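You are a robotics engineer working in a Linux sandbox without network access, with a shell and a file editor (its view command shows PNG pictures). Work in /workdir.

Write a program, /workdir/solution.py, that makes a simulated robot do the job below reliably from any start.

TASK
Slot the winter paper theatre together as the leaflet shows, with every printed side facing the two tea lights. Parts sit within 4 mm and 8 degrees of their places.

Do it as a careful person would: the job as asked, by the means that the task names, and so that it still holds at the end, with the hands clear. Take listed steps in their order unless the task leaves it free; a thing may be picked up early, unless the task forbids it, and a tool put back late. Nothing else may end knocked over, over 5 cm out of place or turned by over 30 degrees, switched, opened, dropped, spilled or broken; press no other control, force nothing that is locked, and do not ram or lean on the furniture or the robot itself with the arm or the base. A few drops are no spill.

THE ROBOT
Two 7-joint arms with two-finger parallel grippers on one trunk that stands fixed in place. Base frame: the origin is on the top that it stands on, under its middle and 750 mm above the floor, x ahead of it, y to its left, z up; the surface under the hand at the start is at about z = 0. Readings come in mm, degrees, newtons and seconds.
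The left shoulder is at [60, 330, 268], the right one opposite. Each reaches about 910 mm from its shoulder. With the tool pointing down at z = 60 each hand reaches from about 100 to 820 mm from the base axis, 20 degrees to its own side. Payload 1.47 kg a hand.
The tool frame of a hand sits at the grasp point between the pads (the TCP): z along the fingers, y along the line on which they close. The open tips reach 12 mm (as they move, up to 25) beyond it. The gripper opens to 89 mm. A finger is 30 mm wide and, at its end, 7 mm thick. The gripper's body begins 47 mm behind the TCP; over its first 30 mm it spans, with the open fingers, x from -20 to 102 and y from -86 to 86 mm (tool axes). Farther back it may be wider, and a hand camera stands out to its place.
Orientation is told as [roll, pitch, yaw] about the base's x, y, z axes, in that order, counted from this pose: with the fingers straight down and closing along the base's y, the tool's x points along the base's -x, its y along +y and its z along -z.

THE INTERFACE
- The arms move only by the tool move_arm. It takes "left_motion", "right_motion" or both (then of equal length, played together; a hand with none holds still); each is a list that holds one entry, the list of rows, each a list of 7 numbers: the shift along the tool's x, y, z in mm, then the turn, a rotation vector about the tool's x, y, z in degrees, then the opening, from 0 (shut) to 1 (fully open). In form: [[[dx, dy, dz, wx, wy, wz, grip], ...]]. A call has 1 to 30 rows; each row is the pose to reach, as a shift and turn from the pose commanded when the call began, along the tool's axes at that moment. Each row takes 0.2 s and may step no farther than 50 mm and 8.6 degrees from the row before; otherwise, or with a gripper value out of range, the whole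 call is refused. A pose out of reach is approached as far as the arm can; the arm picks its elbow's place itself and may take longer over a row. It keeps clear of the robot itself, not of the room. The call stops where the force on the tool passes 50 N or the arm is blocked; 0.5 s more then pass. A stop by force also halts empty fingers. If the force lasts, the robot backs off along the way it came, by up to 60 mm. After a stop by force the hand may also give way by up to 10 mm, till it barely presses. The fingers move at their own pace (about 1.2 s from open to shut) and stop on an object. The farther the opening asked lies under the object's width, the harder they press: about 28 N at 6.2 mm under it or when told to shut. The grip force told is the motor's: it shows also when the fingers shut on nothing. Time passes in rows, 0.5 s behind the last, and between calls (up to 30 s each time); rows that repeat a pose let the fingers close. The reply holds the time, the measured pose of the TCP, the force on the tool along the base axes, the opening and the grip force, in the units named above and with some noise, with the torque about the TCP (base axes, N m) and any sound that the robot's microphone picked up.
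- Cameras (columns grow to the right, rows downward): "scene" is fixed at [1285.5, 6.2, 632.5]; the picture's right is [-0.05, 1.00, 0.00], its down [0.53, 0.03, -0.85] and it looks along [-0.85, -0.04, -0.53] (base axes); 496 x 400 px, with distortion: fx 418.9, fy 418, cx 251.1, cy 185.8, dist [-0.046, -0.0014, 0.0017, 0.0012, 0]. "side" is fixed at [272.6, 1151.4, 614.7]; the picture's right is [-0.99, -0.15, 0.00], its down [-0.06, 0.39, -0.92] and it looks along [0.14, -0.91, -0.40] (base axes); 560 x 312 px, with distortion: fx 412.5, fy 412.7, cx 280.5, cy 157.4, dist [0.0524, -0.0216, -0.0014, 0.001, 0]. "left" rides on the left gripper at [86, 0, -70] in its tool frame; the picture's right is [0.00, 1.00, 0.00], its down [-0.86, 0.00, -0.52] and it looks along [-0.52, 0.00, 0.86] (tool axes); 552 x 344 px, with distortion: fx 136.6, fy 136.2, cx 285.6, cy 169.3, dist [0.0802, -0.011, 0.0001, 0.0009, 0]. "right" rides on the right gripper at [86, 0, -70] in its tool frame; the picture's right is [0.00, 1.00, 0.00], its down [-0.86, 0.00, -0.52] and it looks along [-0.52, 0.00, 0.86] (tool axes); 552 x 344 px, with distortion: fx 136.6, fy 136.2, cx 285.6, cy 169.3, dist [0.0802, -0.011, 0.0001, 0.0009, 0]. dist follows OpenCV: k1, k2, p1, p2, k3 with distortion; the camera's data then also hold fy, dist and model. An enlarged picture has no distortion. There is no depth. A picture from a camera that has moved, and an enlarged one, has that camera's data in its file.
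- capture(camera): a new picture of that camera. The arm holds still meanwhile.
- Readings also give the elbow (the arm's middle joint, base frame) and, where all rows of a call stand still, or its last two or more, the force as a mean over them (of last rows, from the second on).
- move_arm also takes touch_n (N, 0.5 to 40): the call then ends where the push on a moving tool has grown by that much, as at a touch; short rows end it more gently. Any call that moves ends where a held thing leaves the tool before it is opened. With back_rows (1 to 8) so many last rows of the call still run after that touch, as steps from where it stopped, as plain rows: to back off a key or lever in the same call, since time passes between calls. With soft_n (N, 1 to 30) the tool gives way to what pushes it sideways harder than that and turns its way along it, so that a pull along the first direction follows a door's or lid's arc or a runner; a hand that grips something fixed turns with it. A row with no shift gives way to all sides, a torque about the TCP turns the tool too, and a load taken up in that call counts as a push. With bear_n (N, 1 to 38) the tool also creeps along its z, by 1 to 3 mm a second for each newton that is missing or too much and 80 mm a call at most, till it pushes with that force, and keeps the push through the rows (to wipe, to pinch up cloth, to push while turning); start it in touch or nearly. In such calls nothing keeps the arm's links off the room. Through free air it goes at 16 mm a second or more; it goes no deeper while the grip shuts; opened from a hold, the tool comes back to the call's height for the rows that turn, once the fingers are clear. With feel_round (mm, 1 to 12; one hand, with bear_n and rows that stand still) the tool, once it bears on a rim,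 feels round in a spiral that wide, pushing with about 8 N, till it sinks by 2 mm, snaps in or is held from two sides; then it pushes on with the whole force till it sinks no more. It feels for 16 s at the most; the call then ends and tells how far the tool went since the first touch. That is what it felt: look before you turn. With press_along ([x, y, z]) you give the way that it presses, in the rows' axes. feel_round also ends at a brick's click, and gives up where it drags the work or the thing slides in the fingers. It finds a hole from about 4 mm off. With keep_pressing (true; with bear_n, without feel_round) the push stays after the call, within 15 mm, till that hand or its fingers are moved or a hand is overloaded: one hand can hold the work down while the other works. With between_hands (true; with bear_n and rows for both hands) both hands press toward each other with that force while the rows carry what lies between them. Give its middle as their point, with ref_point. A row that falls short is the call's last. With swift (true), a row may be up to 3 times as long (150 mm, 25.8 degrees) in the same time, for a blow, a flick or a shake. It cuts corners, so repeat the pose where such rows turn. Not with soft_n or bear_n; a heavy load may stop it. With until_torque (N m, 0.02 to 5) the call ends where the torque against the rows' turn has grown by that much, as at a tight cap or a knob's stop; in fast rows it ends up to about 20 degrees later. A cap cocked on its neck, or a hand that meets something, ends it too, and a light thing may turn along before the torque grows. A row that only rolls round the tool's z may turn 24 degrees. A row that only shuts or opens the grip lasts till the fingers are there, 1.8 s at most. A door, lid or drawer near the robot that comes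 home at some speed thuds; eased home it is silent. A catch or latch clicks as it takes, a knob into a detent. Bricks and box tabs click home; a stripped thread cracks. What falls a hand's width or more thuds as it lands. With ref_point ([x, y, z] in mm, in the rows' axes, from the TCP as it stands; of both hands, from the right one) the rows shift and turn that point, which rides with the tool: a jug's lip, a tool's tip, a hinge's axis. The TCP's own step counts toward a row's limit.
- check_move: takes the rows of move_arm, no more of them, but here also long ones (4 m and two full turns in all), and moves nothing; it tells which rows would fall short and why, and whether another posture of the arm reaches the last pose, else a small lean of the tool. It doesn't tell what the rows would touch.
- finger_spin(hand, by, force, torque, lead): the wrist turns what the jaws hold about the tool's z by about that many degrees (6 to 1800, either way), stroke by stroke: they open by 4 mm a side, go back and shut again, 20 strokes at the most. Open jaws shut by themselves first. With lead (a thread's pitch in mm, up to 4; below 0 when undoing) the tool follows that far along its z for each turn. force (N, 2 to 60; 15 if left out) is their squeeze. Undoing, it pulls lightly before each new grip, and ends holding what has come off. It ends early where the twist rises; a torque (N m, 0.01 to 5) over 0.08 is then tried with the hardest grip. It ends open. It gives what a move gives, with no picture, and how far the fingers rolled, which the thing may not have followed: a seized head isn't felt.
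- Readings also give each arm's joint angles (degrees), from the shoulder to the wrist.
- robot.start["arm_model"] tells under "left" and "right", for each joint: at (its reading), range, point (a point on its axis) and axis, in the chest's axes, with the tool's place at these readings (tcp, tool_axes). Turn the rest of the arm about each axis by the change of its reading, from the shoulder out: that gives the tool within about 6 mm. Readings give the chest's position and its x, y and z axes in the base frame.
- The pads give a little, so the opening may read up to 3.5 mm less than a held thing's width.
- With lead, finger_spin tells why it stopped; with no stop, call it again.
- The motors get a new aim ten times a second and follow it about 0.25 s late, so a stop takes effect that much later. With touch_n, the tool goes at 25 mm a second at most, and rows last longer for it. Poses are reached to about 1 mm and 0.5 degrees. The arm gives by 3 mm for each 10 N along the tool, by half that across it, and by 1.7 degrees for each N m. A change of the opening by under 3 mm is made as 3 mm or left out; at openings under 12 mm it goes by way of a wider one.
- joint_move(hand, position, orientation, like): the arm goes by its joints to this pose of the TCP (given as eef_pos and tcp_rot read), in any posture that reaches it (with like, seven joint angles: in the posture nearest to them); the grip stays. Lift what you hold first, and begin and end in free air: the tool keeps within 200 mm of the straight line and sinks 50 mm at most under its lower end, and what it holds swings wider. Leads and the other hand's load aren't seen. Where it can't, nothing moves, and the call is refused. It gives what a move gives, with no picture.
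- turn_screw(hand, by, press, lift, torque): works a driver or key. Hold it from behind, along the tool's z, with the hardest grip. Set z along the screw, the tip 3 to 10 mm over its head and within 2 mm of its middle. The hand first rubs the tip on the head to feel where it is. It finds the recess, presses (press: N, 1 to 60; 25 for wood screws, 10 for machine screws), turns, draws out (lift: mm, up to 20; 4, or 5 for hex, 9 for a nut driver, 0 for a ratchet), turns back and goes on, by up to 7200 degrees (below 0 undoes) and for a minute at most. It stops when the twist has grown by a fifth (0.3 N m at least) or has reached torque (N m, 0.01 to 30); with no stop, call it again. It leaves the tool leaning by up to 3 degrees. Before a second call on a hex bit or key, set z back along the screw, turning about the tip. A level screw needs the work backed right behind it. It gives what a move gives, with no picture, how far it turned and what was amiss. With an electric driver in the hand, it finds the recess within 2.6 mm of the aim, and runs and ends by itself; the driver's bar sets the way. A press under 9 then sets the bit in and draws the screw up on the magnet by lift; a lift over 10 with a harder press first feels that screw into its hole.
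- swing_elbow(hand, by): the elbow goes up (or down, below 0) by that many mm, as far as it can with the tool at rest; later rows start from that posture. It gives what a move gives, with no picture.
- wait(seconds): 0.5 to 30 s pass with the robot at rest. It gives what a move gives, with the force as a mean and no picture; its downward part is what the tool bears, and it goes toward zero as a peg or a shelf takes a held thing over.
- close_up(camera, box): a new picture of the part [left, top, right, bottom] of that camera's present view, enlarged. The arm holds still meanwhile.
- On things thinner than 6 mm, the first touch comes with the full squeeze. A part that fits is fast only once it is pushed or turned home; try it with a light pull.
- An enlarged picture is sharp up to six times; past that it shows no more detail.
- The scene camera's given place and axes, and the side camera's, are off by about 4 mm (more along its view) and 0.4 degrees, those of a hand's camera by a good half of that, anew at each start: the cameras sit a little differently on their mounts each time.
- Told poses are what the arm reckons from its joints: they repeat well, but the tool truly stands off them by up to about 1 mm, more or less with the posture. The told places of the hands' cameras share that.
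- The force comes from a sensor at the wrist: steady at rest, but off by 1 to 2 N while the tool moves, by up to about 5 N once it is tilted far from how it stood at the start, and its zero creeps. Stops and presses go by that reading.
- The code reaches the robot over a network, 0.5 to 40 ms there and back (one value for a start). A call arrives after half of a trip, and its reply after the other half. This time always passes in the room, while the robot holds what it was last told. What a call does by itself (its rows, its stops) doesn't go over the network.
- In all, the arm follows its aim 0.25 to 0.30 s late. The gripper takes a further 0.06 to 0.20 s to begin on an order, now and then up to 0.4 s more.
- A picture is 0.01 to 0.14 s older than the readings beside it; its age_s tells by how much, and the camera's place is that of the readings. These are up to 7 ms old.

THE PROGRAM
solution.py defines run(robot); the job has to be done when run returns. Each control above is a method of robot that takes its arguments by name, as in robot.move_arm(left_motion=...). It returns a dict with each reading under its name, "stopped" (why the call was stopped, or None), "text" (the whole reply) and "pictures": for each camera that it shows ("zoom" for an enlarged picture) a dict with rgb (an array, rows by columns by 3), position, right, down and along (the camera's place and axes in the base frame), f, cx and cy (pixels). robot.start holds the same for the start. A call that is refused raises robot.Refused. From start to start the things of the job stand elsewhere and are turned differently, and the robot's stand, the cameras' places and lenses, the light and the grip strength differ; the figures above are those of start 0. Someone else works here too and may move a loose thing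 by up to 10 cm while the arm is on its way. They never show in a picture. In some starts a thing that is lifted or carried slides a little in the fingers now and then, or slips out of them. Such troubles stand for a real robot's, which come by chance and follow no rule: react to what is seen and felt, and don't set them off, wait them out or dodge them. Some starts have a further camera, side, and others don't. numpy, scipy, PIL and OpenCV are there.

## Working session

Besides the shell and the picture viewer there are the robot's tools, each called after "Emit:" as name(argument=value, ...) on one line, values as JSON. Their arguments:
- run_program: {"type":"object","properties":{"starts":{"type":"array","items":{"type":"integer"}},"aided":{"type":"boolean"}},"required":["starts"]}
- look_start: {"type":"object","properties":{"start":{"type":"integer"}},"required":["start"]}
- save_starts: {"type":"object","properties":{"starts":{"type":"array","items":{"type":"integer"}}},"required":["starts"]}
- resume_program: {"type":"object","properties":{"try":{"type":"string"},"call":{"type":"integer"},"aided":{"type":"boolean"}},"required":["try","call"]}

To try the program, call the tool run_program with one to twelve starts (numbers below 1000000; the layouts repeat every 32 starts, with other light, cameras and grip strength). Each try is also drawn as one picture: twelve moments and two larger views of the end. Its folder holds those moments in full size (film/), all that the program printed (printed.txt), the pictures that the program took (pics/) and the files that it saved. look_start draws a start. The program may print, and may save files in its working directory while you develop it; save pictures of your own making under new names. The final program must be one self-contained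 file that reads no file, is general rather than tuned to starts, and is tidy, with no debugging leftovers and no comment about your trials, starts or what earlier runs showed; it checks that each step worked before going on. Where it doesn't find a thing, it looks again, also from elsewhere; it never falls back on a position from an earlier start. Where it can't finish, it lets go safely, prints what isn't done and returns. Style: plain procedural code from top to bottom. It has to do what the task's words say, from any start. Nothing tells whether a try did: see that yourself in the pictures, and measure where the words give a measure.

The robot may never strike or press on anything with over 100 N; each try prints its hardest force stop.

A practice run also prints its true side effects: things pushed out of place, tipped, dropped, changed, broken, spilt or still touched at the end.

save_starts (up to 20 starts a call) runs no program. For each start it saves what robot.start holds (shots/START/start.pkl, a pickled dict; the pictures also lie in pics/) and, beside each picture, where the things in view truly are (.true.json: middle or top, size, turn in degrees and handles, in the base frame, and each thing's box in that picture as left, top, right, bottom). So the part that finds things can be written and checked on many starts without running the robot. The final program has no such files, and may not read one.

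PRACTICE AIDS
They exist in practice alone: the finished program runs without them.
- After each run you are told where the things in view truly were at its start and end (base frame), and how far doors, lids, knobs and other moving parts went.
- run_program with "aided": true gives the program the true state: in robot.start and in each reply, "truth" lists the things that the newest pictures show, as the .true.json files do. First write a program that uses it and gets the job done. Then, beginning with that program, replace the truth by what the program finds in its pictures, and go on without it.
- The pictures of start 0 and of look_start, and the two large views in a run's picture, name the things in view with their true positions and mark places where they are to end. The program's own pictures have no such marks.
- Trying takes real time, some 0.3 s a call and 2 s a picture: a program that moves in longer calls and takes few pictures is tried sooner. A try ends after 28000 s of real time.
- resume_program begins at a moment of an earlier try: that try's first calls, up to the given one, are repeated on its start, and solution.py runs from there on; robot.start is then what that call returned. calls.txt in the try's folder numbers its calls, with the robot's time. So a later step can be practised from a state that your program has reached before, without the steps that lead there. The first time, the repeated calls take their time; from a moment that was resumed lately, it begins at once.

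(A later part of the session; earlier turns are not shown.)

```bash
cd /workdir && cat src/10_*.py src/2*.py
```

```text
"""Slots the winter paper theatre together in the order of its leaflet.

Lengths are in mm and angles in degrees. A pose is a 4 x 4 matrix in the base frame. A card's own frame has its
origin in the middle of its lower edge, x along that edge, z up and the printed side toward -y. The front of the
stage, with the tea lights, is toward -y as well.
"""
from functools import cache
from itertools import islice

import cv2
import numpy as np
from numpy.linalg import inv, norm
from scipy.optimize import least_squares
from scipy.spatial.transform import Rotation

HANDS = ("left", "right")


class Unfinished(Exception):
    """Why the job cannot go on."""


class Dropped(Exception):
    """The part has left the fingers."""


# ---------------------------------------------------------------- poses and pictures

def pose(x=0.0, y=0.0, z=0.0, yaw=0.0, pitch=0.0, roll=0.0):
    result = np.eye(4)
    result[:3, :3] = Rotation.from_euler("xyz", [roll, pitch, yaw], degrees=True).as_matrix()
    result[:3, 3] = x, y, z
    return result


def twist(six):
    """The pose made of a shift and a rotation vector."""
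    result = pose(*six[:3])
    result[:3, :3] = Rotation.from_rotvec(six[3:], degrees=True).as_matrix()
    return result


def untwist(frame):
    return np.r_[frame[:3, 3], Rotation.from_matrix(frame[:3, :3]).as_rotvec(degrees=True)]


def yaw_of(frame):
    return np.degrees(np.arctan2(-frame[0, 1], frame[1, 1]))


def at(frame, points):
    return np.asarray(points, float) @ frame[:3, :3].T + frame[:3, 3]


def grid(*axes):
    return np.stack(np.meshgrid(*axes, indexing="ij"), -1).reshape(-1, len(axes)).astype(float)


def span(reach, step):
    return np.arange(-round(reach / step), round(reach / step) + 1) * step


def ring(radius, z, count):
    angles = np.arange(count) * 2 * np.pi / count
    return np.c_[radius * np.cos(angles), radius * np.sin(angles), np.full(count, z)]


def as_view(picture):
    """A picture together with its camera's pose (x right, y down, z along the view)."""
    frame = pose(*picture["position"])
    frame[:3, :3] = Rotation.from_matrix(np.c_[picture["right"], picture["down"], picture["along"]]).as_matrix()
    return {**picture, "pose": frame, "rgb": picture["rgb"].astype(np.float32)}


def project(view, points):
    """Pixel columns and rows of points; what lies behind the camera falls outside the picture."""
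    to_camera = inv(view["pose"]).astype(np.float32)
    x, y, z = np.moveaxis(np.asarray(points, np.float32) @ to_camera[:3, :3].T + to_camera[:3, 3], -1, 0)
    ahead = z > 0.3 * np.abs(x) + 0.3 * np.abs(y)
    x, y = x / np.where(ahead, z, 1), y / np.where(ahead, z, 1)
    if view.get("dist") is not None:
        square = np.minimum(x * x + y * y, 6)
        scale = 1 + square * (float(view["dist"][0]) + square * float(view["dist"][1]))
        x, y = x * scale, y * scale
    return (np.where(ahead, float(view["f"]) * x + float(view["cx"]), np.float32(-99)),
            float(view.get("fy", view["f"])) * y + float(view["cy"]))


def sample(view, image, points):
    """The values of an image of that view where the points show; zero outside it."""
    columns, rows = (a.reshape(-1, a.shape[-1]) for a in project(view, points))
    return cv2.remap(image, columns, rows, cv2.INTER_LINEAR).reshape(points.shape[:-1] + image.shape[2:])


def in_view(view, points):
    columns, rows = project(view, points)
    height, width = view["rgb"].shape[:2]
    return (columns > 2) & (columns < width - 3) & (rows > 2) & (rows < height - 3)


def placed(frame, shifts, points):
    """The points of a thing at `frame` after each of the shifts (x, y, yaw) in its own axes."""
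    cos, sin = np.cos(np.radians(shifts[:, 2:])), np.sin(np.radians(shifts[:, 2:]))
    x, y, z = points.T
    moved = np.stack([shifts[:, :1] + cos * x - sin * y, shifts[:, 1:2] + sin * x + cos * y, z + 0 * cos], -1)
    return at(frame, moved)


def best_shifts(score, shifts, count=1):
    """The shifts that score highest, and their scores."""
    scores = np.concatenate([score(shifts[i:i + 4000]) for i in range(0, len(shifts), 4000)])
    order = np.argsort(-scores)[:count]
    return shifts[order], scores[order]


# ---------------------------------------------------------------- the kit

def card(rack, in_rack, on_stage, width, height, grip, sink=12, foot=20, jaws=(20, 0, 14)):
    """A card: where it stands in its rack (x, y, yaw) and on the stage (x, y, z, yaw), its size, how high over its
    lower edge the finger tips take it, how deep it sinks into its place, the width of its foot, and the jaws'
    opening to come over it, to hold it and to let it go."""
    return {"rack": rack, "in_rack": pose(*in_rack[:2], 5, in_rack[2]), "on_stage": pose(*on_stage), "width": width,
            "height": height, "grip": grip, "sink": sink, "foot": foot, "jaws": jaws}


def panel(in_rack, on_stage):
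    return card("panel rack", (0, in_rack, 0), (0, on_stage, 6), 150, 112, 92, foot=150)


# All parts, in the order of the leaflet.
CARDS = {
    "cottage": card("figure rack", (-35, -23.5, 0), (22, 70, 6), 42, 64, 32),
    "deer": card("figure rack", (35, -23.5, 0), (-16, 40, 6), 42, 58, 26),
    "fox": card("figure rack", (0, -78.5, 0), (26, 10, 6), 44, 48, 24),
    "snowman": card("figure rack", (65, -78.5, 0), (-40, -20, 6), 24, 57, 28),
    "night sky": panel(80, 85),
    "hill": panel(-40, 55),
    "forest": panel(40, 25),
    "icicles": panel(-80, -5),
    "curtain": panel(0, -35),
    "first comb": card("panel rack", (154, 0, 90), (-64, 25, 102, 90), 140, 30, 18.5, 16, 140),
    "second comb": card("panel rack", (118, 0, 90), (64, 25, 102, 90), 140, 30, 18.5, 16, 140),
    "moon crest": card("figure rack", (0, 78.5, 0), (0, 85, 120), 146, 48, 11, foot=146),
    "star crest": card("figure rack", (0, 31.5, 0), (0, -35, 120), 146, 45, 13, foot=146),
    "sleigh": card("figure rack", (-65, -78.5, 0), (0, -70, 6), 42, 35, 18.5, jaws=(52, 35, 46)),
}
LIGHTS = {name: {"on_stage": pose(x, -70, 12), "height": 35, "grip": 7, "sink": 6, "jaws": (52, 31.5, 45)}
          for name, x in (("first tea light", -62), ("second tea light", 62))}
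PARTS = {**CARDS, **LIGHTS}
PANELS = ("night sky", "hill", "forest", "icicles", "curtain")
COMBS = ("first comb", "second comb")


def polygon(*numbers):
    return np.reshape(numbers, (-1, 2)).astype(float)


def mirrored(*numbers):
    """The corners of a symmetric outline, from those of its right half."""
    return np.r_[polygon(*numbers), polygon(*numbers)[::-1] * [-1, 1]]


TAB = (-10, 12, -10, 2, -8.5, 0, 8.5, 0, 10, 2, 10, 12)
CREST_FOOT = (60, 0, 62.3, 3, 62.3, 6, 65.7, 6, 65.7, 3, 68, 0, 73, 0, 73, 14)
PANEL = mirrored(73.5, 0, 75, 2, 75, 112, 68.5, 112, 65.7, 109, 65.7, 104, 62.3, 104, 62.3, 109, 59.5, 112)
COMB = mirrored(1.7, 8, 1.7, 3, 4, 0, 26, 0, 28.3, 3, 28.3, 8, 31.7, 8, 31.7, 3, 34, 0, 56, 0, 58.3, 3, 58.3, 8, 61.7, 8,
                61.7, 3, 64, 0, 70, 0, 70, 30, 64, 30, 61.7, 27, 61.7, 24, 58.3, 24, 58.3, 27, 56, 30)

# Each card's outline as corners (x, z), anticlockwise from the front, and then its window, clockwise.
SHAPES = {
    "cottage": [polygon(*TAB, 17, 12, 17, 42, 21, 42, 13, 51, 13, 62, 7, 62, 7, 57.5, 0, 64, -21, 42, -17, 42, -17, 12)],
    "deer": [polygon(*TAB, 15, 12, 15, 15, 13, 15, 14, 33, 17, 39, -4, 38, -7, 47, -2, 57, -6, 57, -10, 51.5, -13, 58,
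                     -17, 57, -13.5, 48, -21, 44, -20, 41, -13, 41, -11, 15, -15, 15, -15, 12),
             polygon(-7, 15, -6, 27, 7, 27, 9, 15)],
    "fox": [polygon(*TAB, 13, 12, 20, 20, 20, 33, 14, 28, 10, 20.5, 6, 30, 1, 36, 2, 48, -3, 43, -8, 43, -13, 48,
                    -13, 38, -9, 32, -12, 12)],
    "snowman": [mirrored(*TAB[6:], 12, 12, 12, 15, 8, 15, 10.5, 18, 12, 24, 10.5, 30, 5.5, 36, 8, 41, 5.5, 47, 9, 47,
                         9, 49.5, 5, 49.5, 5, 57)],
    "night sky": [PANEL],
    "hill": [PANEL, polygon(-62, 98, 62, 98, 62, 47, 40, 29, 9, 27, -15, 37, -40, 53, -62, 61)],
    "forest": [PANEL, polygon(-62, 98, 62, 98, 62, 67, 56, 82, 47, 60, 51, 60, 43.5, 42, 48, 42, 40.5, 25, -38, 25,
                              -46, 44, -41, 44, -49.5, 65, -45.5, 65, -55, 90, -62, 72)],
    "icicles": [PANEL, polygon(-62, 98, -43, 98, -38, 82, -33, 98, -29, 98, -24, 88, -19, 98, -13, 98, -8, 86, -3, 98,
                               9, 98, 14, 90, 19, 98, 25, 98, 30, 84, 35, 98, 62, 98, 62, 34, 48, 28, 24, 22, -22, 22.5,
                               -62, 33)],
    "curtain": [PANEL, mirrored(55, 20.5, 59, 48, 55, 70, 42, 88, 22, 95, 1, 97)[::-1]],
    "first comb": [COMB],
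    "second comb": [COMB],
    "moon crest": [np.r_[np.roll(mirrored(*CREST_FOOT), 8, 0), polygon(
        42, 14, 47, 21, 48, 28, 47, 35, 43, 41, 37, 45, 29, 46.5, 34, 40, 35.5, 33, 31, 23.5, 26, 20.5, 20, 19.5, 13, 21,
        18, 14, 10, 14, 8, 18, 2, 21, -6, 22, -16, 20.5, -24, 24.5, -34, 26, -44, 25, -52, 20.5, -54.5, 14)]],
    "star crest": [mirrored(*CREST_FOOT, 48, 14, 22, 22, 9, 22, 8.5, 25, 16, 33, 5, 35, 0.1, 45)],
    "sleigh": [polygon(*TAB, 17, 12, 22, 18, 21, 30, 16, 30, 12, 24, -6, 24, -11, 34, -20, 35, -16, 18, -19, 12)],
}

# Rectangles that together cover a crest more closely than one does: from x, to x, height.
BLOCKS = {"moon crest": ((-73, 73, 14), (-55, 10, 26), (13, 48, 47)), "star crest": ((-73, 73, 14), (-45, 45, 22), (-16, 16, 45))}

# Where a card that lies flat can be pinched edge to edge: the middle of the pads (x, z), the angle of the line on
# which they close, and the width between them.
AT_TAB = (0, -4.5, 0, 20)
AT_BARS = [(x, z, 0, 13) for x in (-68.5, 68.5) for z in (80, 66, 52)]
AT_TOP = [(x, 105, 90, 14) for x in (-30, 0, 30)]
PINCHES = {
    "cottage": [AT_TAB, (0, 24, 0, 34), (0, 32, 90, 64)],
    "deer": [AT_TAB, (0, 6, 0, 30), (-4, 29, 90, 58)],
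    "fox": [AT_TAB, (3.5, 28, 0, 33), (-4, 24, 90, 48)],
    "snowman": [AT_TAB, (0, 19, 0, 24), (0, 28.5, 90, 57)],
    "night sky": [(side * x, z, -side * angle, 12) for side in (-1, 1) for x, z, angle in ((75.6, 120.1, 20), (78.1, 119.7, 30))],
    "hill": AT_BARS[:1] + AT_BARS[3:5] + AT_TOP + [(24, 14.4, 90, 28.8)],
    "forest": AT_TOP + [(x, 12.5, 90, 25) for x in (-16, 18)],
    "icicles": AT_BARS + [(0, 11.2, 90, 22.4)],
    "curtain": [(x, 48, 0, 18.6) for x in (-65.7, 65.7)] + [(0, 103.7, 90, 16.6)] + [(x, 10.2, 90, 20.5) for x in (-34, 0, 34)],
    **dict.fromkeys(COMBS, [(x, 15, 90, 30) for x in (-60, -45, -15, 15, 45, 60)]),
    "moon crest": [(-72, 7, 90, 14), (67, 7, 90, 14), (-34, 13, 90, 26), (-4, 11, 90, 22)],
    "star crest": [(x, 7, 90, 14) for x in (-65, 65)] + [(x, 11, 90, 22) for x in (-33, 33)] + [(0, 22.5, 90, 45)],
    "sleigh": [AT_TAB, (1, 25, 10, 40), (-6, 17.5, 90, 35)],
}

LEAFLET_LEAN = pose(z=4, roll=-30)

# The wooden plates of the racks, in which the cards stand: middle (x, y) and half sizes.
PLATES = {"figure rack": [(0, 0, 85, 95)], "panel rack": [(0, 0, 83, 100), (136, 0, 30, 80)]}
# The trays that carry them: middle (x, y) and half sizes.
TRAYS = {"figure rack": (20, -44, 135, 155), "panel rack": (42, 18, 135, 155)}

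# Colours as log(red / green), log(blue / green) and log(green), each less that of the table top: mean and spread.
COLOURS = {
    "white": ((0.0, 0.01, 0.1), (0.035, 0.045, 0.22)),
    "blue": ((-0.1, 0.13, -0.05), (0.045, 0.06, 0.25)),
    "lilac": ((0.01, 0.12, 0.0), (0.035, 0.045, 0.2)),
    "wood": ((0.13, -0.26, -0.12), (0.06, 0.11, 0.25)),
    "flame": ((0.05, -0.27, 0.0), (0.04, 0.1, 0.2)),
    "navy": ((-0.2, 0.55, -1.3), (0.2, 0.25, 0.6)),
}

# Where each thing shows a colour, in its own frame: (colour, weight, points). A weight below 0 forbids the colour.
MARKS = {
    "stage": [
        ("blue", 0.6, grid(span(84, 28), span(90, 30), [18])),
        ("blue", -0.6, np.r_[grid([-116, 116], span(90, 30), [0]), grid(span(90, 30), [-121, 121], [0])])],
    "figure rack": [
        ("wood", 0.5, grid(span(76, 38), [-87, -50, 5, 55, 88], [13])),
        ("lilac", 0.3, np.r_[grid([-100, 100, 130], span(90, 45), [5]), grid(span(90, 45), [-110, -175], [5])]),
        ("white", 0.2, np.r_[grid([-135, 165], span(90, 45) - 40, [0]), grid(span(90, 45), [-212, 128], [0])])],
    "panel rack": [
        ("wood", 0.4, np.r_[grid([-79, 79], [-94, -60, -20, 20, 60, 94], [13]), grid([136], span(70, 20), [13])]),
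        ("lilac", 0.4, np.r_[grid(span(110, 37) + 45, [-118, 122, 155], [5]), grid([95], span(90, 45), [5])]),
        ("white", 0.2, np.r_[grid([-108, 198], span(120, 40) + 20, [0]), grid(span(90, 45) + 45, [-150, 190], [0])])],
    "leaflet": [
        ("white", 0.7, at(LEAFLET_LEAN, np.r_[grid(span(200, 100), [0], [28, 50, 115, 140, 200, 235]),
                                              grid([-150, -50, 50, 150], [0], [5, 172]),
                                              grid([100, 150, 195], [0], [290])])),
        ("white", -0.7, at(LEAFLET_LEAN, grid([-162, -138, -62, -38, 38, 62, 138, 162], [0],
                                              [35, 55, 120, 140, 207, 225])))],
    "tea light": [("flame", 0.5, ring(1.5, 25, 4)), ("white", 1.0, ring(12, 19, 12))],
}
NIGHT_SKY_MARK = ("navy", 0.25, grid(span(60, 20), [80], [92, 108]))

# The tones in which each thing shows, lit or in shade: mean, and the spreads of the colour and of the brightness.
WHITE, DARK = (0, 0.04, 0.05, 0.025, 0.22), (0.02, 0.11, -1.4, 0.05, 0.45)
PAINTS = {
    "table": [(0, 0, 0, 0.015, 0.07), (0.005, -0.01, -0.25, 0.02, 0.25)],
    "stage": [(-0.09, 0.15, -0.17, 0.02, 0.2), DARK],
    "tray": [(0.02, 0.145, -0.17, 0.02, 0.2)],
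    "wood": [(0.14, -0.24, -0.2, 0.045, 0.22), (0.2, -0.3, -1.0, 0.1, 0.5)],
    "paper": [(0, 0, 0.1, 0.02, 0.15), WHITE, (0, 0, -0.7, 0.3, 0.6)],
    "robot": [WHITE, (0, 0.04, -1.3, 0.08, 0.7)],
    "cottage": [(0.1, -0.56, -0.15, 0.08, 0.3), WHITE],
    "deer": [(0.42, -0.35, -0.8, 0.07, 0.3)],
    "fox": [(0.5, -0.6, -0.5, 0.09, 0.3)],
    "snowman": [WHITE, DARK],
    "night sky": [(-0.16, 0.53, -1.3, 0.1, 0.35)],
    "hill": [(-0.19, 0.17, -0.15, 0.035, 0.3)],
    "forest": [(-0.43, -0.28, -0.6, 0.09, 0.4)],
    "icicles": [WHITE],
    "curtain": [(0.83, 0, -1.05, 0.12, 0.35)],
    "moon crest": [(0.01, 0.05, -0.2, 0.022, 0.28), (0.02, -0.12, 0.05, 0.04, 0.22)],
    "star crest": [(0.16, -0.66, -0.2, 0.08, 0.3)],
    "sleigh": [(-0.75, 0.04, -0.45, 0.17, 0.3)],
    **dict.fromkeys(COMBS, [DARK]),
    **dict.fromkeys(LIGHTS, [(0, 0, 0.1, 0.02, 0.18)]),
}

# Where the outline hardly tells the front from the back, the print does: its spots (x, z), whether they are brighter
# (1) or darker (-1) than the card, and a step (x, z) that leads from a spot to plain card on either side.
PRINTS = {
    "cottage": (grid([-6.5], [16, 22, 28]), -1, (7, 0)),
    "snowman": (grid([-2, 0, 2], [34.3]), -1, (0, 3.5)),
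    "night sky": (polygon(4.4, 57.7, 57, 62.7, 43.3, 55.7, 14.9, 81.6, 33.5, 47.5, -3, 55, -25.8, 74.8), 1, (0, 4.5)),
    "forest": (grid([-54, 54], [31.5, 49.5, 67.5]), 1, (0, 4)),
    "curtain": (grid(span(60, 30), [15.3, 100.5]), 1, (0, 3)),
    "star crest": (grid([-48, -36, -24, -12, 12, 24, 36, 48], [8.8]), -1, (0, 4)),
}
```

```bash
cd /workdir && cat src/30_*.py src/32_*.py src/40_*.py src/50_*.py
```

```text
# ---------------------------------------------------------------- finding things roughly, by colour

def tones_of(view):
    """Each pixel's log(red / green), log(blue / green) and log(green)."""
    logs = np.log(cv2.GaussianBlur(view["rgb"], (0, 0), 0.7) + 3)
    return np.dstack([logs[..., 0] - logs[..., 1], logs[..., 2] - logs[..., 1], logs[..., 1]])


def commonest(tones):
    """The commonest of the brighter tones."""
    tones = tones[tones[:, 2] >= np.percentile(tones[:, 2], 90) - 0.4]
    tried = tones[::len(tones) // 400 + 1]
    return tried[(norm((tried[:, None] - tones[None]) / [0.025, 0.025, 0.15], axis=2) < 1).sum(1).argmax()]


def colour_maps(view):
    """For each named colour, how well each pixel matches it, with the table top taken as white."""
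    tones, top = tones_of(view), grid(np.arange(50, 750, 15), np.arange(-650, 650, 15), [0])
    tones -= commonest(sample(view, tones, top[None])[0][in_view(view, top)])
    return {name: np.exp(-0.5 * (((tones - mean) / spread) ** 2).sum(2)).astype(np.float32)
            for name, (mean, spread) in COLOURS.items()}


def find_by_colour(view, marks, around, reach, taken=(), apart=260, step=16, yaws=range(0, 360, 10)):
    """The pose near `around` at which a thing's coloured marks fit the view best, and how well (0 to 1)."""
    maps = colour_maps(view)

    def score(shifts):
        shares = [sample(view, maps[colour], placed(around, shifts, points)).mean(1) for colour, _, points in marks]
        return np.prod([(share if mark[1] > 0 else 1 - share) ** abs(mark[1]) for share, mark in zip(shares, marks)], 0)

    shifts = grid(span(reach, step), span(reach, step), yaws)
    for other in taken:
        shifts = shifts[norm(shifts[:, :2] - (inv(around) @ other)[:2, 3], axis=1) > apart]
    shifts, _ = best_shifts(score, shifts, 30)
    for size, count in ((step / 2, 10), (step / 4, 5), (step / 8, 1)):
        nearby = grid(span(2, 1), span(2, 1), span(1, 0.5) * (len(yaws) > 1)) * size
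        shifts, scores = best_shifts(score, np.unique((shifts[:, None] + nearby).reshape(-1, 3), axis=0), count)
    return around @ pose(*shifts[0, :2], 0, shifts[0, 2]), scores[0]


# ---------------------------------------------------------------- measuring things exactly, by their edges

BRIGHTER, WARMER = np.ones(3) / 3, np.array([1.0, 0, -1])


def outline(corners, tint, spacing=3.0, face=(0, 0, 1)):
    """Samples along a line of corners, each with its point, its normal (to the right, seen from `face`), its
    direction, and the tint: the weights of red, green and blue that step up by 1 or more along that normal."""
    samples = []
    for start, end in zip(np.array(corners[:-1], float), np.array(corners[1:], float)):
        along, count = (end - start) / norm(end - start), max(1, round(norm(end - start) / spacing))
        samples += [(start + (end - start) * (i + 0.5) / count, np.cross(along, face), along, tint)
                    for i in range(count)]
    return np.array(samples)


def rectangle(x, y, z, half_x, half_y, tint, spacing=3.0):
    corners = [(x + i * half_x, y + j * half_y, z) for i, j in ((-1, -1), (1, -1), (1, 1), (-1, 1), (-1, -1))]
    return outline(corners, tint, spacing)


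def plate_edges(eye, x, y, top, bottom, half_x, half_y, tint):
    """A plate's silhouette from `eye`: the upper edge of the far sides and the lower edge of the near ones."""
    samples = rectangle(x, y, top, half_x, half_y, tint)
    samples[((eye - samples[:, 0]) * samples[:, 1]).sum(1) > 0, 0, 2] = bottom
    return samples


def hidden(eye, points, boxes):
    """Which of the points lie behind one of the boxes."""
    boxes = np.asarray(boxes)
    start = np.einsum("bi,bij->bj", eye - boxes[:, :3, 3], boxes[:, :3, :3])
    way = np.einsum("ni,bij->nbj", points - eye, boxes[:, :3, :3]) + 1e-9
    ends = np.array([(side * (boxes[:, 3, :3] + 1.5) - start) / way for side in (-1, 1)])
    enter, leave = ends.min(0).max(2), ends.max(0).min(2)
    return ((enter < leave) & (enter > 0) & (enter < 1)).any(1)


def edge_score(view, frame, edges, shifts, width):
    """For each shift of the thing, the mean evidence for its edges, from -1 to 1."""
    inner, outer = (sample(view, view["rgb"], placed(frame, shifts, edges[:, 0] + side * width * edges[:, 1]))
                    for side in (-1, 1))
    return np.clip(((outer - inner) * edges[:, 3]).sum(2) / 2, -1, 1).mean(1)


def edge_offsets(view, frame, edges, reach):
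    """How far along its normal each edge shows from its place, and whether it shows at all."""
    steps = span(reach + 0.75, 0.15)
    profile = sum(sample(view, view["rgb"], at(frame, (edges[:, 0] + i * edges[:, 2])[:, None]
                                                + steps[:, None] * edges[:, None, 1])) for i in (-0.8, 0, 0.8))
    profile = cv2.GaussianBlur((profile * edges[:, None, 3]).sum(2) / 3, (5, 1), 1.2)
    rise = profile[:, 8:] - profile[:, :-8]
    peak, rows = rise[:, 1:-1].argmax(1) + 1, np.arange(len(edges))
    before, top, after = (rise[rows, peak + i] for i in (-1, 0, 1))
    offsets = steps[peak + 4] + 0.15 * np.clip((before - after) / (2 * (before - 2 * top + after) - 1e-9), -1, 1)
    return offsets, (top > 0.5) & (top >= np.maximum(before, after))


def offset_slopes(view, frame, edges, moved):
    """How the edges' offsets grow with a twist of the frame `moved`, were the edges to go with it."""
    points, normals, alongs = at(frame, edges[:, 0]), edges[:, 1] @ frame[:3, :3].T, edges[:, 2] @ frame[:3, :3].T
    planes = np.cross(alongs, points - view["pose"][:3, 3])
    planes /= (planes * normals).sum(1, keepdims=True)
    return np.c_[planes @ moved[:3, :3], np.radians(np.cross(points - moved[:3, 3], planes) @ moved[:3, :3])]


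def solve_robustly(slopes, offsets, expected, spreads, scale):
    """The change that explains most of the offsets, held toward `expected` where they tell little."""
    change = np.zeros(slopes.shape[1])
    for wide in (4, 2, 1, 1, 1):
        weights = 1 / (1 + ((offsets - slopes @ change) / (wide * scale)) ** 2) ** 2
        change = np.linalg.solve(slopes.T * weights @ slopes + np.diag(1 / np.square(spreads)),
                                 slopes.T * weights @ offsets + expected / np.square(spreads))
    return change


def search_edges(view, frame, edges, reach, turn, step=2.0):
    """The pose within `reach` and `turn` of the frame at which the edges show best, and their score."""
    shifts = grid(span(reach, step), span(reach, step), span(turn, 1.2))
    shifts, _ = best_shifts(lambda rows: edge_score(view, frame, edges[::2], rows, 0.85 * step), shifts, 5)
    nearby = grid(span(2, 1) * 0.375 * step, span(2, 1) * 0.375 * step, span(0.8, 0.4) * (turn > 0))
    shifts, scores = best_shifts(lambda rows: edge_score(view, frame, edges, rows, step / 2),
                                 (shifts[:, None] + nearby).reshape(-1, 3))
    return frame @ pose(*shifts[0, :2], 0, shifts[0, 2]), scores[0]


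def fit_edges(view, frame, edges, spreads, height=None):
    """Refines a pose so that the edges fit, as far as the spreads allow; a thing that stands is held to `height`."""
    for reach in (1.8, 1.2, 0.9):
        offsets, seen = edge_offsets(view, frame, edges, reach)
        expected = [0, 0, 0 if height is None else height - frame[2, 3], 0, 0, 0]
        slopes = offset_slopes(view, frame, edges, frame)
        frame = frame @ twist(solve_robustly(slopes[seen], offsets[seen], expected, spreads, 0.4))
    return frame


def borne_out(view, frame, edges):
    """The share of the edges that show at their places, across x or across y, whichever is less."""
    offsets, seen = edge_offsets(view, frame, edges, 0.9)
    weights = edges[:, 1, :2] ** 2
    return (weights[seen & (np.abs(offsets) < 0.7)].sum(0) / (weights.sum(0) + 3)).min()


# ---------------------------------------------------------------- the arm and what it may touch

DOWN = np.diag([-1.0, 1.0, -1.0, 1.0])


def forward(arm, joints):
    """For rows of joint angles: the tool's poses, and a point on each joint's axis and its direction."""
    turn, shift = np.tile(np.eye(3), (len(joints), 1, 1)), np.tile(arm["chest"], (len(joints), 1))
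    points, axes = [], []
    for i, change in enumerate((joints - arm["at"]).T):
        points.append(turn @ arm["point"][i] + shift)
        axes.append(turn @ arm["axis"][i])
        step = Rotation.from_rotvec(axes[i] * change[:, None], degrees=True).as_matrix()
        turn, shift = step @ turn, (step @ (shift - points[i])[..., None])[..., 0] + points[i]
    tools = np.tile(np.eye(4), (len(joints), 1, 1))
    tools[:, :3, :3], tools[:, :3, 3] = turn @ arm["tool_axes"].T, turn @ arm["tcp"] + shift
    return tools, np.stack(points, 1), np.stack(axes, 1)


def solve_joints(arm, tools):
    """Elbow-up joint angles for the tool poses, and the room that each leaves to the arm's limits in degrees."""
    tools = np.asarray(tools)
    side = -np.sign(arm["point"][0, 1])
    bearing = np.degrees(np.arctan2(*(tools[:, :2, 3] - arm["point"][0, :2]).T[::-1]))
    yaws = np.array([yaw_of(tool) for tool in tools])
    joints = np.tile([0.0, 10, -arm["swivel"], 90, 0, 80, 0], (len(tools), 1))
    joints[:, 0], joints[:, 6] = side * bearing + arm["swivel"], -side * ((yaws - bearing) % 360 - 180)
    free = [0, 1, 3, 4, 5, 6]
    for _ in range(18):
        now, points, axes = forward(arm, joints)
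        turn = Rotation.from_matrix(tools[:, :3, :3] @ now[:, :3, :3].transpose(0, 2, 1)).as_rotvec()
        miss = np.c_[tools[:, :3, 3] - now[:, :3, 3], 200 * turn]
        slopes = np.dstack([np.cross(axes, now[:, None, :3, 3] - points), 200 * axes])[:, free]
        step = np.linalg.solve(slopes @ slopes.transpose(0, 2, 1) + 200 * np.eye(6), slopes @ miss[..., None])
        joints[:, free] += np.degrees(np.clip(step[..., 0], -0.3, 0.3))
    joints[:, 6] = (joints[:, 6] + 180) % 360 - 180
    room = np.minimum(joints - arm["range"][:, 0], arm["range"][:, 1] - joints).min(1)
    room = np.minimum(room, np.minimum(joints[:, 3] - 28, joints[:, 5] - 10))
    return joints, np.where(norm(miss, axis=1) < 1, room, -norm(miss, axis=1))


def box(frame, x, y, z):
    """A box that spans these ranges of the frame: its pose, with its half sizes in the last row."""
    result = frame @ pose(np.mean(x), np.mean(y), np.mean(z))
    result[3, :3] = np.ptp([x, y, z], axis=1) / 2
    return result


def tip_reach(width):
    """How far the finger tips stand beyond the TCP at this opening."""
    return np.sqrt(55 ** 2 - (width / 2 - 8.6) ** 2) - 30


def hand_boxes(tool, width):
    tip, half = tip_reach(width), width / 2
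    boxes = [box(tool, (-20, 20), (-max(52, half + 42), max(52, half + 42)), (-50, tip - 58)),
             box(tool, (-38, 38), (-52, 52), (-150, -47)),
             box(tool, (-58, 0), (-25, 25), (-122, -78)),
             box(tool, (0, 102), (-24, 24), (-92, -53))]
    for side in (-1, 1):
        for thick, back, front in ((7, 12, 0), (12, 34, 12), (18, 60, 34)):
            boxes.append(box(tool, (-15.5, 15.5), (side * half, side * (half + thick)), (tip - back, tip - front)))
    return boxes


def box_gap(ones, others):
    """The least gap between two sets of boxes, along the axes that part them; negative where they overlap."""
    a, b = np.asarray(ones)[:, None], np.asarray(others)[None]
    a_axes, b_axes = np.broadcast_arrays(a[..., :3, :3].swapaxes(2, 3), b[..., :3, :3].swapaxes(2, 3))
    crossed = np.cross(a_axes[:, :, :, None], b_axes[:, :, None]).reshape(*a_axes.shape[:2], 9, 3)
    axes = np.concatenate([a_axes, b_axes, crossed / (norm(crossed, axis=3, keepdims=True) + 1e-9)], 2)
    gaps = (np.abs(axes @ (a - b)[..., :3, 3:])[..., 0] - (np.abs(axes @ a[..., :3, :3]) * a[..., 3:, :3]).sum(3)
            - (np.abs(axes @ b[..., :3, :3]) * b[..., 3:, :3]).sum(3))
    return np.where(norm(axes, axis=3) > 0.9, gaps, -np.inf).max(2).min()


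def arm_links(arm, joints):
    """For rows of joint angles, the arm's links as rods with round ends: start, end and radius."""
    tools, points, axes = forward(arm, joints)
    upward = (points[:, 2] - points[:, 1]) / norm(arm["point"][2] - arm["point"][1])
    housing = points[:, 1] - np.sign(arm["point"][0, 1]) * 88 * axes[:, 1]
    bend = points[:, 4] + axes[:, 4] * ((points[:, 3] - points[:, 4]) * axes[:, 4]).sum(1)[:, None]
    wrist = tools[:, :3, 3] - 247 * tools[:, :3, 2]
    return [(points[:, 1], points[:, 2], 58), (points[:, 2], points[:, 3], 70), (points[:, 3], bend, 60),
            (bend, points[:, 4], 58), (points[:, 4], wrist, 62), (wrist, wrist + 110 * tools[:, :3, 2], 52)] + [
        (start - 18 * upward, start + 140 * upward, 31)
        for start in (housing + ahead * np.cross(axes[:, 1], upward) for ahead in (-25, 25))]


def arm_gaps(arm, joints, boxes):
    """For rows of joint angles, the least gap between the arm's links and the boxes."""
    boxes = np.asarray(boxes)
    gaps = []
    for start, end, radius in arm_links(arm, joints):
        inside = np.einsum("snbi,bij->snbj", np.linspace(start, end, 16)[:, :, None] - boxes[:, :3, 3], boxes[:, :3, :3])
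        gaps.append(norm(np.maximum(np.abs(inside) - boxes[:, 3, :3], 0), axis=3).min((0, 2)) - radius)
    return np.min(gaps, 0)


# ---------------------------------------------------------------- what is known of the table, and moving over it

# Filled by run(): the robot and its last reading, the arms and cameras, the opening asked of each hand, the pose of
# each loose thing, and for each part what it stands on or which hand holds it, with its pose there. A part that lies
# about stands on itself, and one that has to be looked for is "nowhere".
state = {}


def call(control, **arguments):
    reply = getattr(state["robot"], control)(**arguments)
    if "left the tool" in str(reply.get("stopped")):
        reply = {**state["robot"].wait(seconds=0.5), "stopped": reply["stopped"]}
    if "left_eef_pos" in reply:
        state["reading"] = reply
    if any(support in HANDS and not holds(support) for support, _ in state["parts"].values()):
        raise Dropped
    return reply


def other(hand):
    return HANDS[hand == "left"]


def tool_pose(hand):
    roll, pitch, yaw = state["reading"][hand + "_tcp_rot"]
    return pose(*state["reading"][hand + "_eef_pos"], yaw, pitch, roll) @ DOWN


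def grip_width(hand):
    return state["reading"][hand + "_grip_width"]


def holds(hand):
    return grip_width(hand) > state["openings"][hand] + 1.3


def raised(frame, by):
    return pose(z=by) @ frame


def part_boxes(name, frame):
    if name in LIGHTS:
        return [box(frame @ pose(yaw=yaw), (-17.2, 17.2), (-7.5, 7.5), (0, 17)) for yaw in (0, 45, 90, 135)] + [
            box(frame, (-4, 4), (-4, 4), (17, 35))]
    whole = (-CARDS[name]["width"] / 2, CARDS[name]["width"] / 2, CARDS[name]["height"])
    return [box(frame, (left, right), (-1.5, 1.5), (0, top)) for left, right, top in BLOCKS.get(name, [whole])]


def part_pose(name):
    support, local = state["parts"][name]
    return (tool_pose(support) if support in HANDS else state["poses"][support]) @ local


def middle_of(name):
    return at(part_pose(name), [0, 0, PARTS[name]["height"] / 2])


def set_loose(name, frame):
    state["poses"][name], state["parts"][name] = frame, (name, np.eye(4))


def fixed_boxes():
    """The leaflet and the pole between the arms."""
    return [box(state["poses"]["leaflet"] @ LEAFLET_LEAN, (-212, 212), (-2, 3), (0, 300)),
            box(np.eye(4), (-45, 45), (-45, 45), (0, 700))]


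def standing_boxes(without=None):
    """The parts that stand on the table, in a rack or on the stage."""
    return [each for name, (support, _) in state["parts"].items() if name != without and support not in HANDS
            for each in part_boxes(name, part_pose(name))]


def grounds():
    """The table, the stage, and the racks' plates, trays and trays' rims: each as its colour and its box."""
    poses = state["poses"]
    found = [("table", box(np.eye(4), (-999, 1999), (-1999, 1999), (-99, 0))),
             ("stage", box(poses["stage"], (-95, 95), (-100, 100), (0, 18)))]
    for rack, (x, y, half_x, half_y) in TRAYS.items():
        tray = poses[rack] @ pose(x, y)
        found.append(("tray", box(tray, (-half_x, half_x), (-half_y, half_y), (0, 5))))
        for side in (-1, 1):
            found.append(("tray", box(tray, (side * half_x, side * (half_x - 4)), (-half_y, half_y), (0, 11))))
            found.append(("tray", box(tray, (-half_x, half_x), (side * half_y, side * (half_y - 4)), (0, 11))))
        found += [("wood", box(poses[rack] @ pose(x, y), (-half_x, half_x), (-half_y, half_y), (0, 13)))
                  for x, y, half_x, half_y in PLATES[rack]]
    return found


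def low_boxes():
    return [each for _, each in grounds()]


def ground_under(point):
    """The height of the table, tray, plate or stage under the point."""
    return max(2 * each[3, 2] if each[2, 3] > 0 else 0 for each in low_boxes()
               if (np.abs((point - each[:3, 3]) @ each[:3, :2]) < each[3, :2]).all() or each[2, 3] < 0)


def held_boxes(hand, tool):
    return [each for name, (support, local) in state["parts"].items() if support == hand
            for each in part_boxes(name, tool @ local)]


def comfort(hand, tools, width, rise=0, own=(), name=None):
    """For each tool pose, the least clearance on the way straight down to it from `rise` higher; below 0 where it
    is out of reach or touches something. Only the fingers may be close to the boxes `own` of the part in hand."""
    arm, heights = state["arms"][hand], np.linspace(0, rise, 3 if rise else 1)
    joints, room = solve_joints(arm, [raised(tool, height) for tool in tools for height in heights])
    scores = np.minimum(2 * room, arm_gaps(arm, joints, fixed_boxes())).reshape(len(tools), -1).min(1)
    fixed, loose = fixed_boxes(), standing_boxes(name) + low_boxes()
    for i in np.flatnonzero(scores > -5):
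        scores[i] = min(scores[i], 2 * arm_gaps(arm, joints[i * len(heights)][None], loose)[0])
        for height in heights:
            boxes = hand_boxes(raised(tools[i], height), width)
            finger_gap = box_gap(boxes[4:], loose)
            scores[i] = min(scores[i], box_gap(boxes, fixed) - 5, 4 * box_gap(boxes[:4], loose + list(own)),
                            99 if finger_gap > 0.8 else finger_gap - 10)
    return scores


def route_clearance(hand, route):
    """The least clearance of arm, hand and load while the joints go straight from posture to posture."""
    arm = state["arms"][hand]
    joints = np.concatenate([np.linspace(start, end, 2 + int(np.abs(end - start).max() / 5))
                             for start, end in zip(route[:-1], route[1:])])
    resting = tool_pose(other(hand))
    boxes = (fixed_boxes() + standing_boxes() + low_boxes() + hand_boxes(resting, grip_width(other(hand)))
             + held_boxes(other(hand), resting))
    return min(arm_gaps(arm, joints, boxes).min(),
               *(box_gap(hand_boxes(tool, grip_width(hand)) + held_boxes(hand, tool), boxes)
                 for tool in forward(arm, joints)[0]))


def joint_move(hand, joints, tool):
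    call("joint_move", hand=hand, position=tool[:3, 3].tolist(), like=joints.tolist(),
         orientation=Rotation.from_matrix((tool @ DOWN)[:3, :3]).as_euler("xyz", degrees=True).tolist())


def travel(hand, target):
    """Takes the hand through free air to the target, as high as it takes to keep clear; tells if it got there."""
    arm = state["arms"][hand]
    goal = solve_joints(arm, [target])[0][0]
    for _ in range(3):
        start = np.array(state["reading"][hand + "_joint angles"], float)
        wanted = min(20, route_clearance(hand, [start, start]) - 3, route_clearance(hand, [goal, goal]) - 3)
        routes = [[start, goal]] if abs(goal[0] - start[0]) < 50 else []
        for over in np.outer((0, 8, 16, 28, 42), (0, -1, 0, 0, 0, 1, 0)):
            routes.append([start, (start + goal) / 2 + over, goal])
            routes.append([start, start + over, (start + goal) / 2 + over, goal + over, goal])
        for route in routes:
            if route_clearance(hand, route) < wanted:
                continue
            try:
                for joints in route[1:-1]:
                    joint_move(hand, joints, forward(arm, joints[None])[0][0])
                joint_move(hand, goal, target)
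            except state["robot"].Refused as refusal:
                print("   refused", refusal)  # debug
                if np.abs(state["reading"][hand + "_joint angles"] - start).max() < 2:
                    continue
            break
        call("wait", seconds=0.8)
        if norm(untwist(inv(tool_pose(hand)) @ target)) < 6:
            return True
    return False


def grip_of(hand):
    """The opening asked of the hand, from 0 to 1."""
    return float(np.clip((state["openings"][hand] + 1.6) / 92.8, 0, 1)) if state["openings"][hand] else 0.0


def glide(hand, target, step=25, **options):
    """Moves the tool straight to the target, `step` mm a row; tells why it stopped short, if it did."""
    while True:
        way = untwist(inv(tool_pose(hand)) @ target)
        count = int(np.ceil(max(norm(way[:3]) / step, norm(way[3:]) / 5, 1)))
        rows = [[*(way * min(i / count, 1)).tolist(), grip_of(hand)] for i in range(1, min(count + 1, 29) + 1)]
        stopped = call("move_arm", **{hand + "_motion": [rows]}, **options)["stopped"]
        if stopped or count <= 29:
            return stopped


def set_grip(hand, width, back=0):
    """Opens or shuts the fingers to that width, while the tool draws back by so much."""
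    state["openings"][hand] = width
    call("move_arm", **{hand + "_motion": [[[0, 0, -float(back), 0, 0, 0, grip_of(hand)]] * 3]})


def lift(hand, by):
    """Raises the tool, slowly at first."""
    top = raised(tool_pose(hand), by)
    glide(hand, raised(tool_pose(hand), min(by, 16)), 4)
    glide(hand, top)


def park(hand):
    side = np.sign(state["arms"][hand]["point"][0, 1])
    target = pose(330, 540 * side, 390, 180) @ DOWN
    return norm(tool_pose(hand)[:3, 3] - target[:3, 3]) < 20 or travel(hand, target)


def bring(hand, target):
    """Gets the other hand out of the way, then this one to the target."""
    return park(other(hand)) and travel(hand, target)
```

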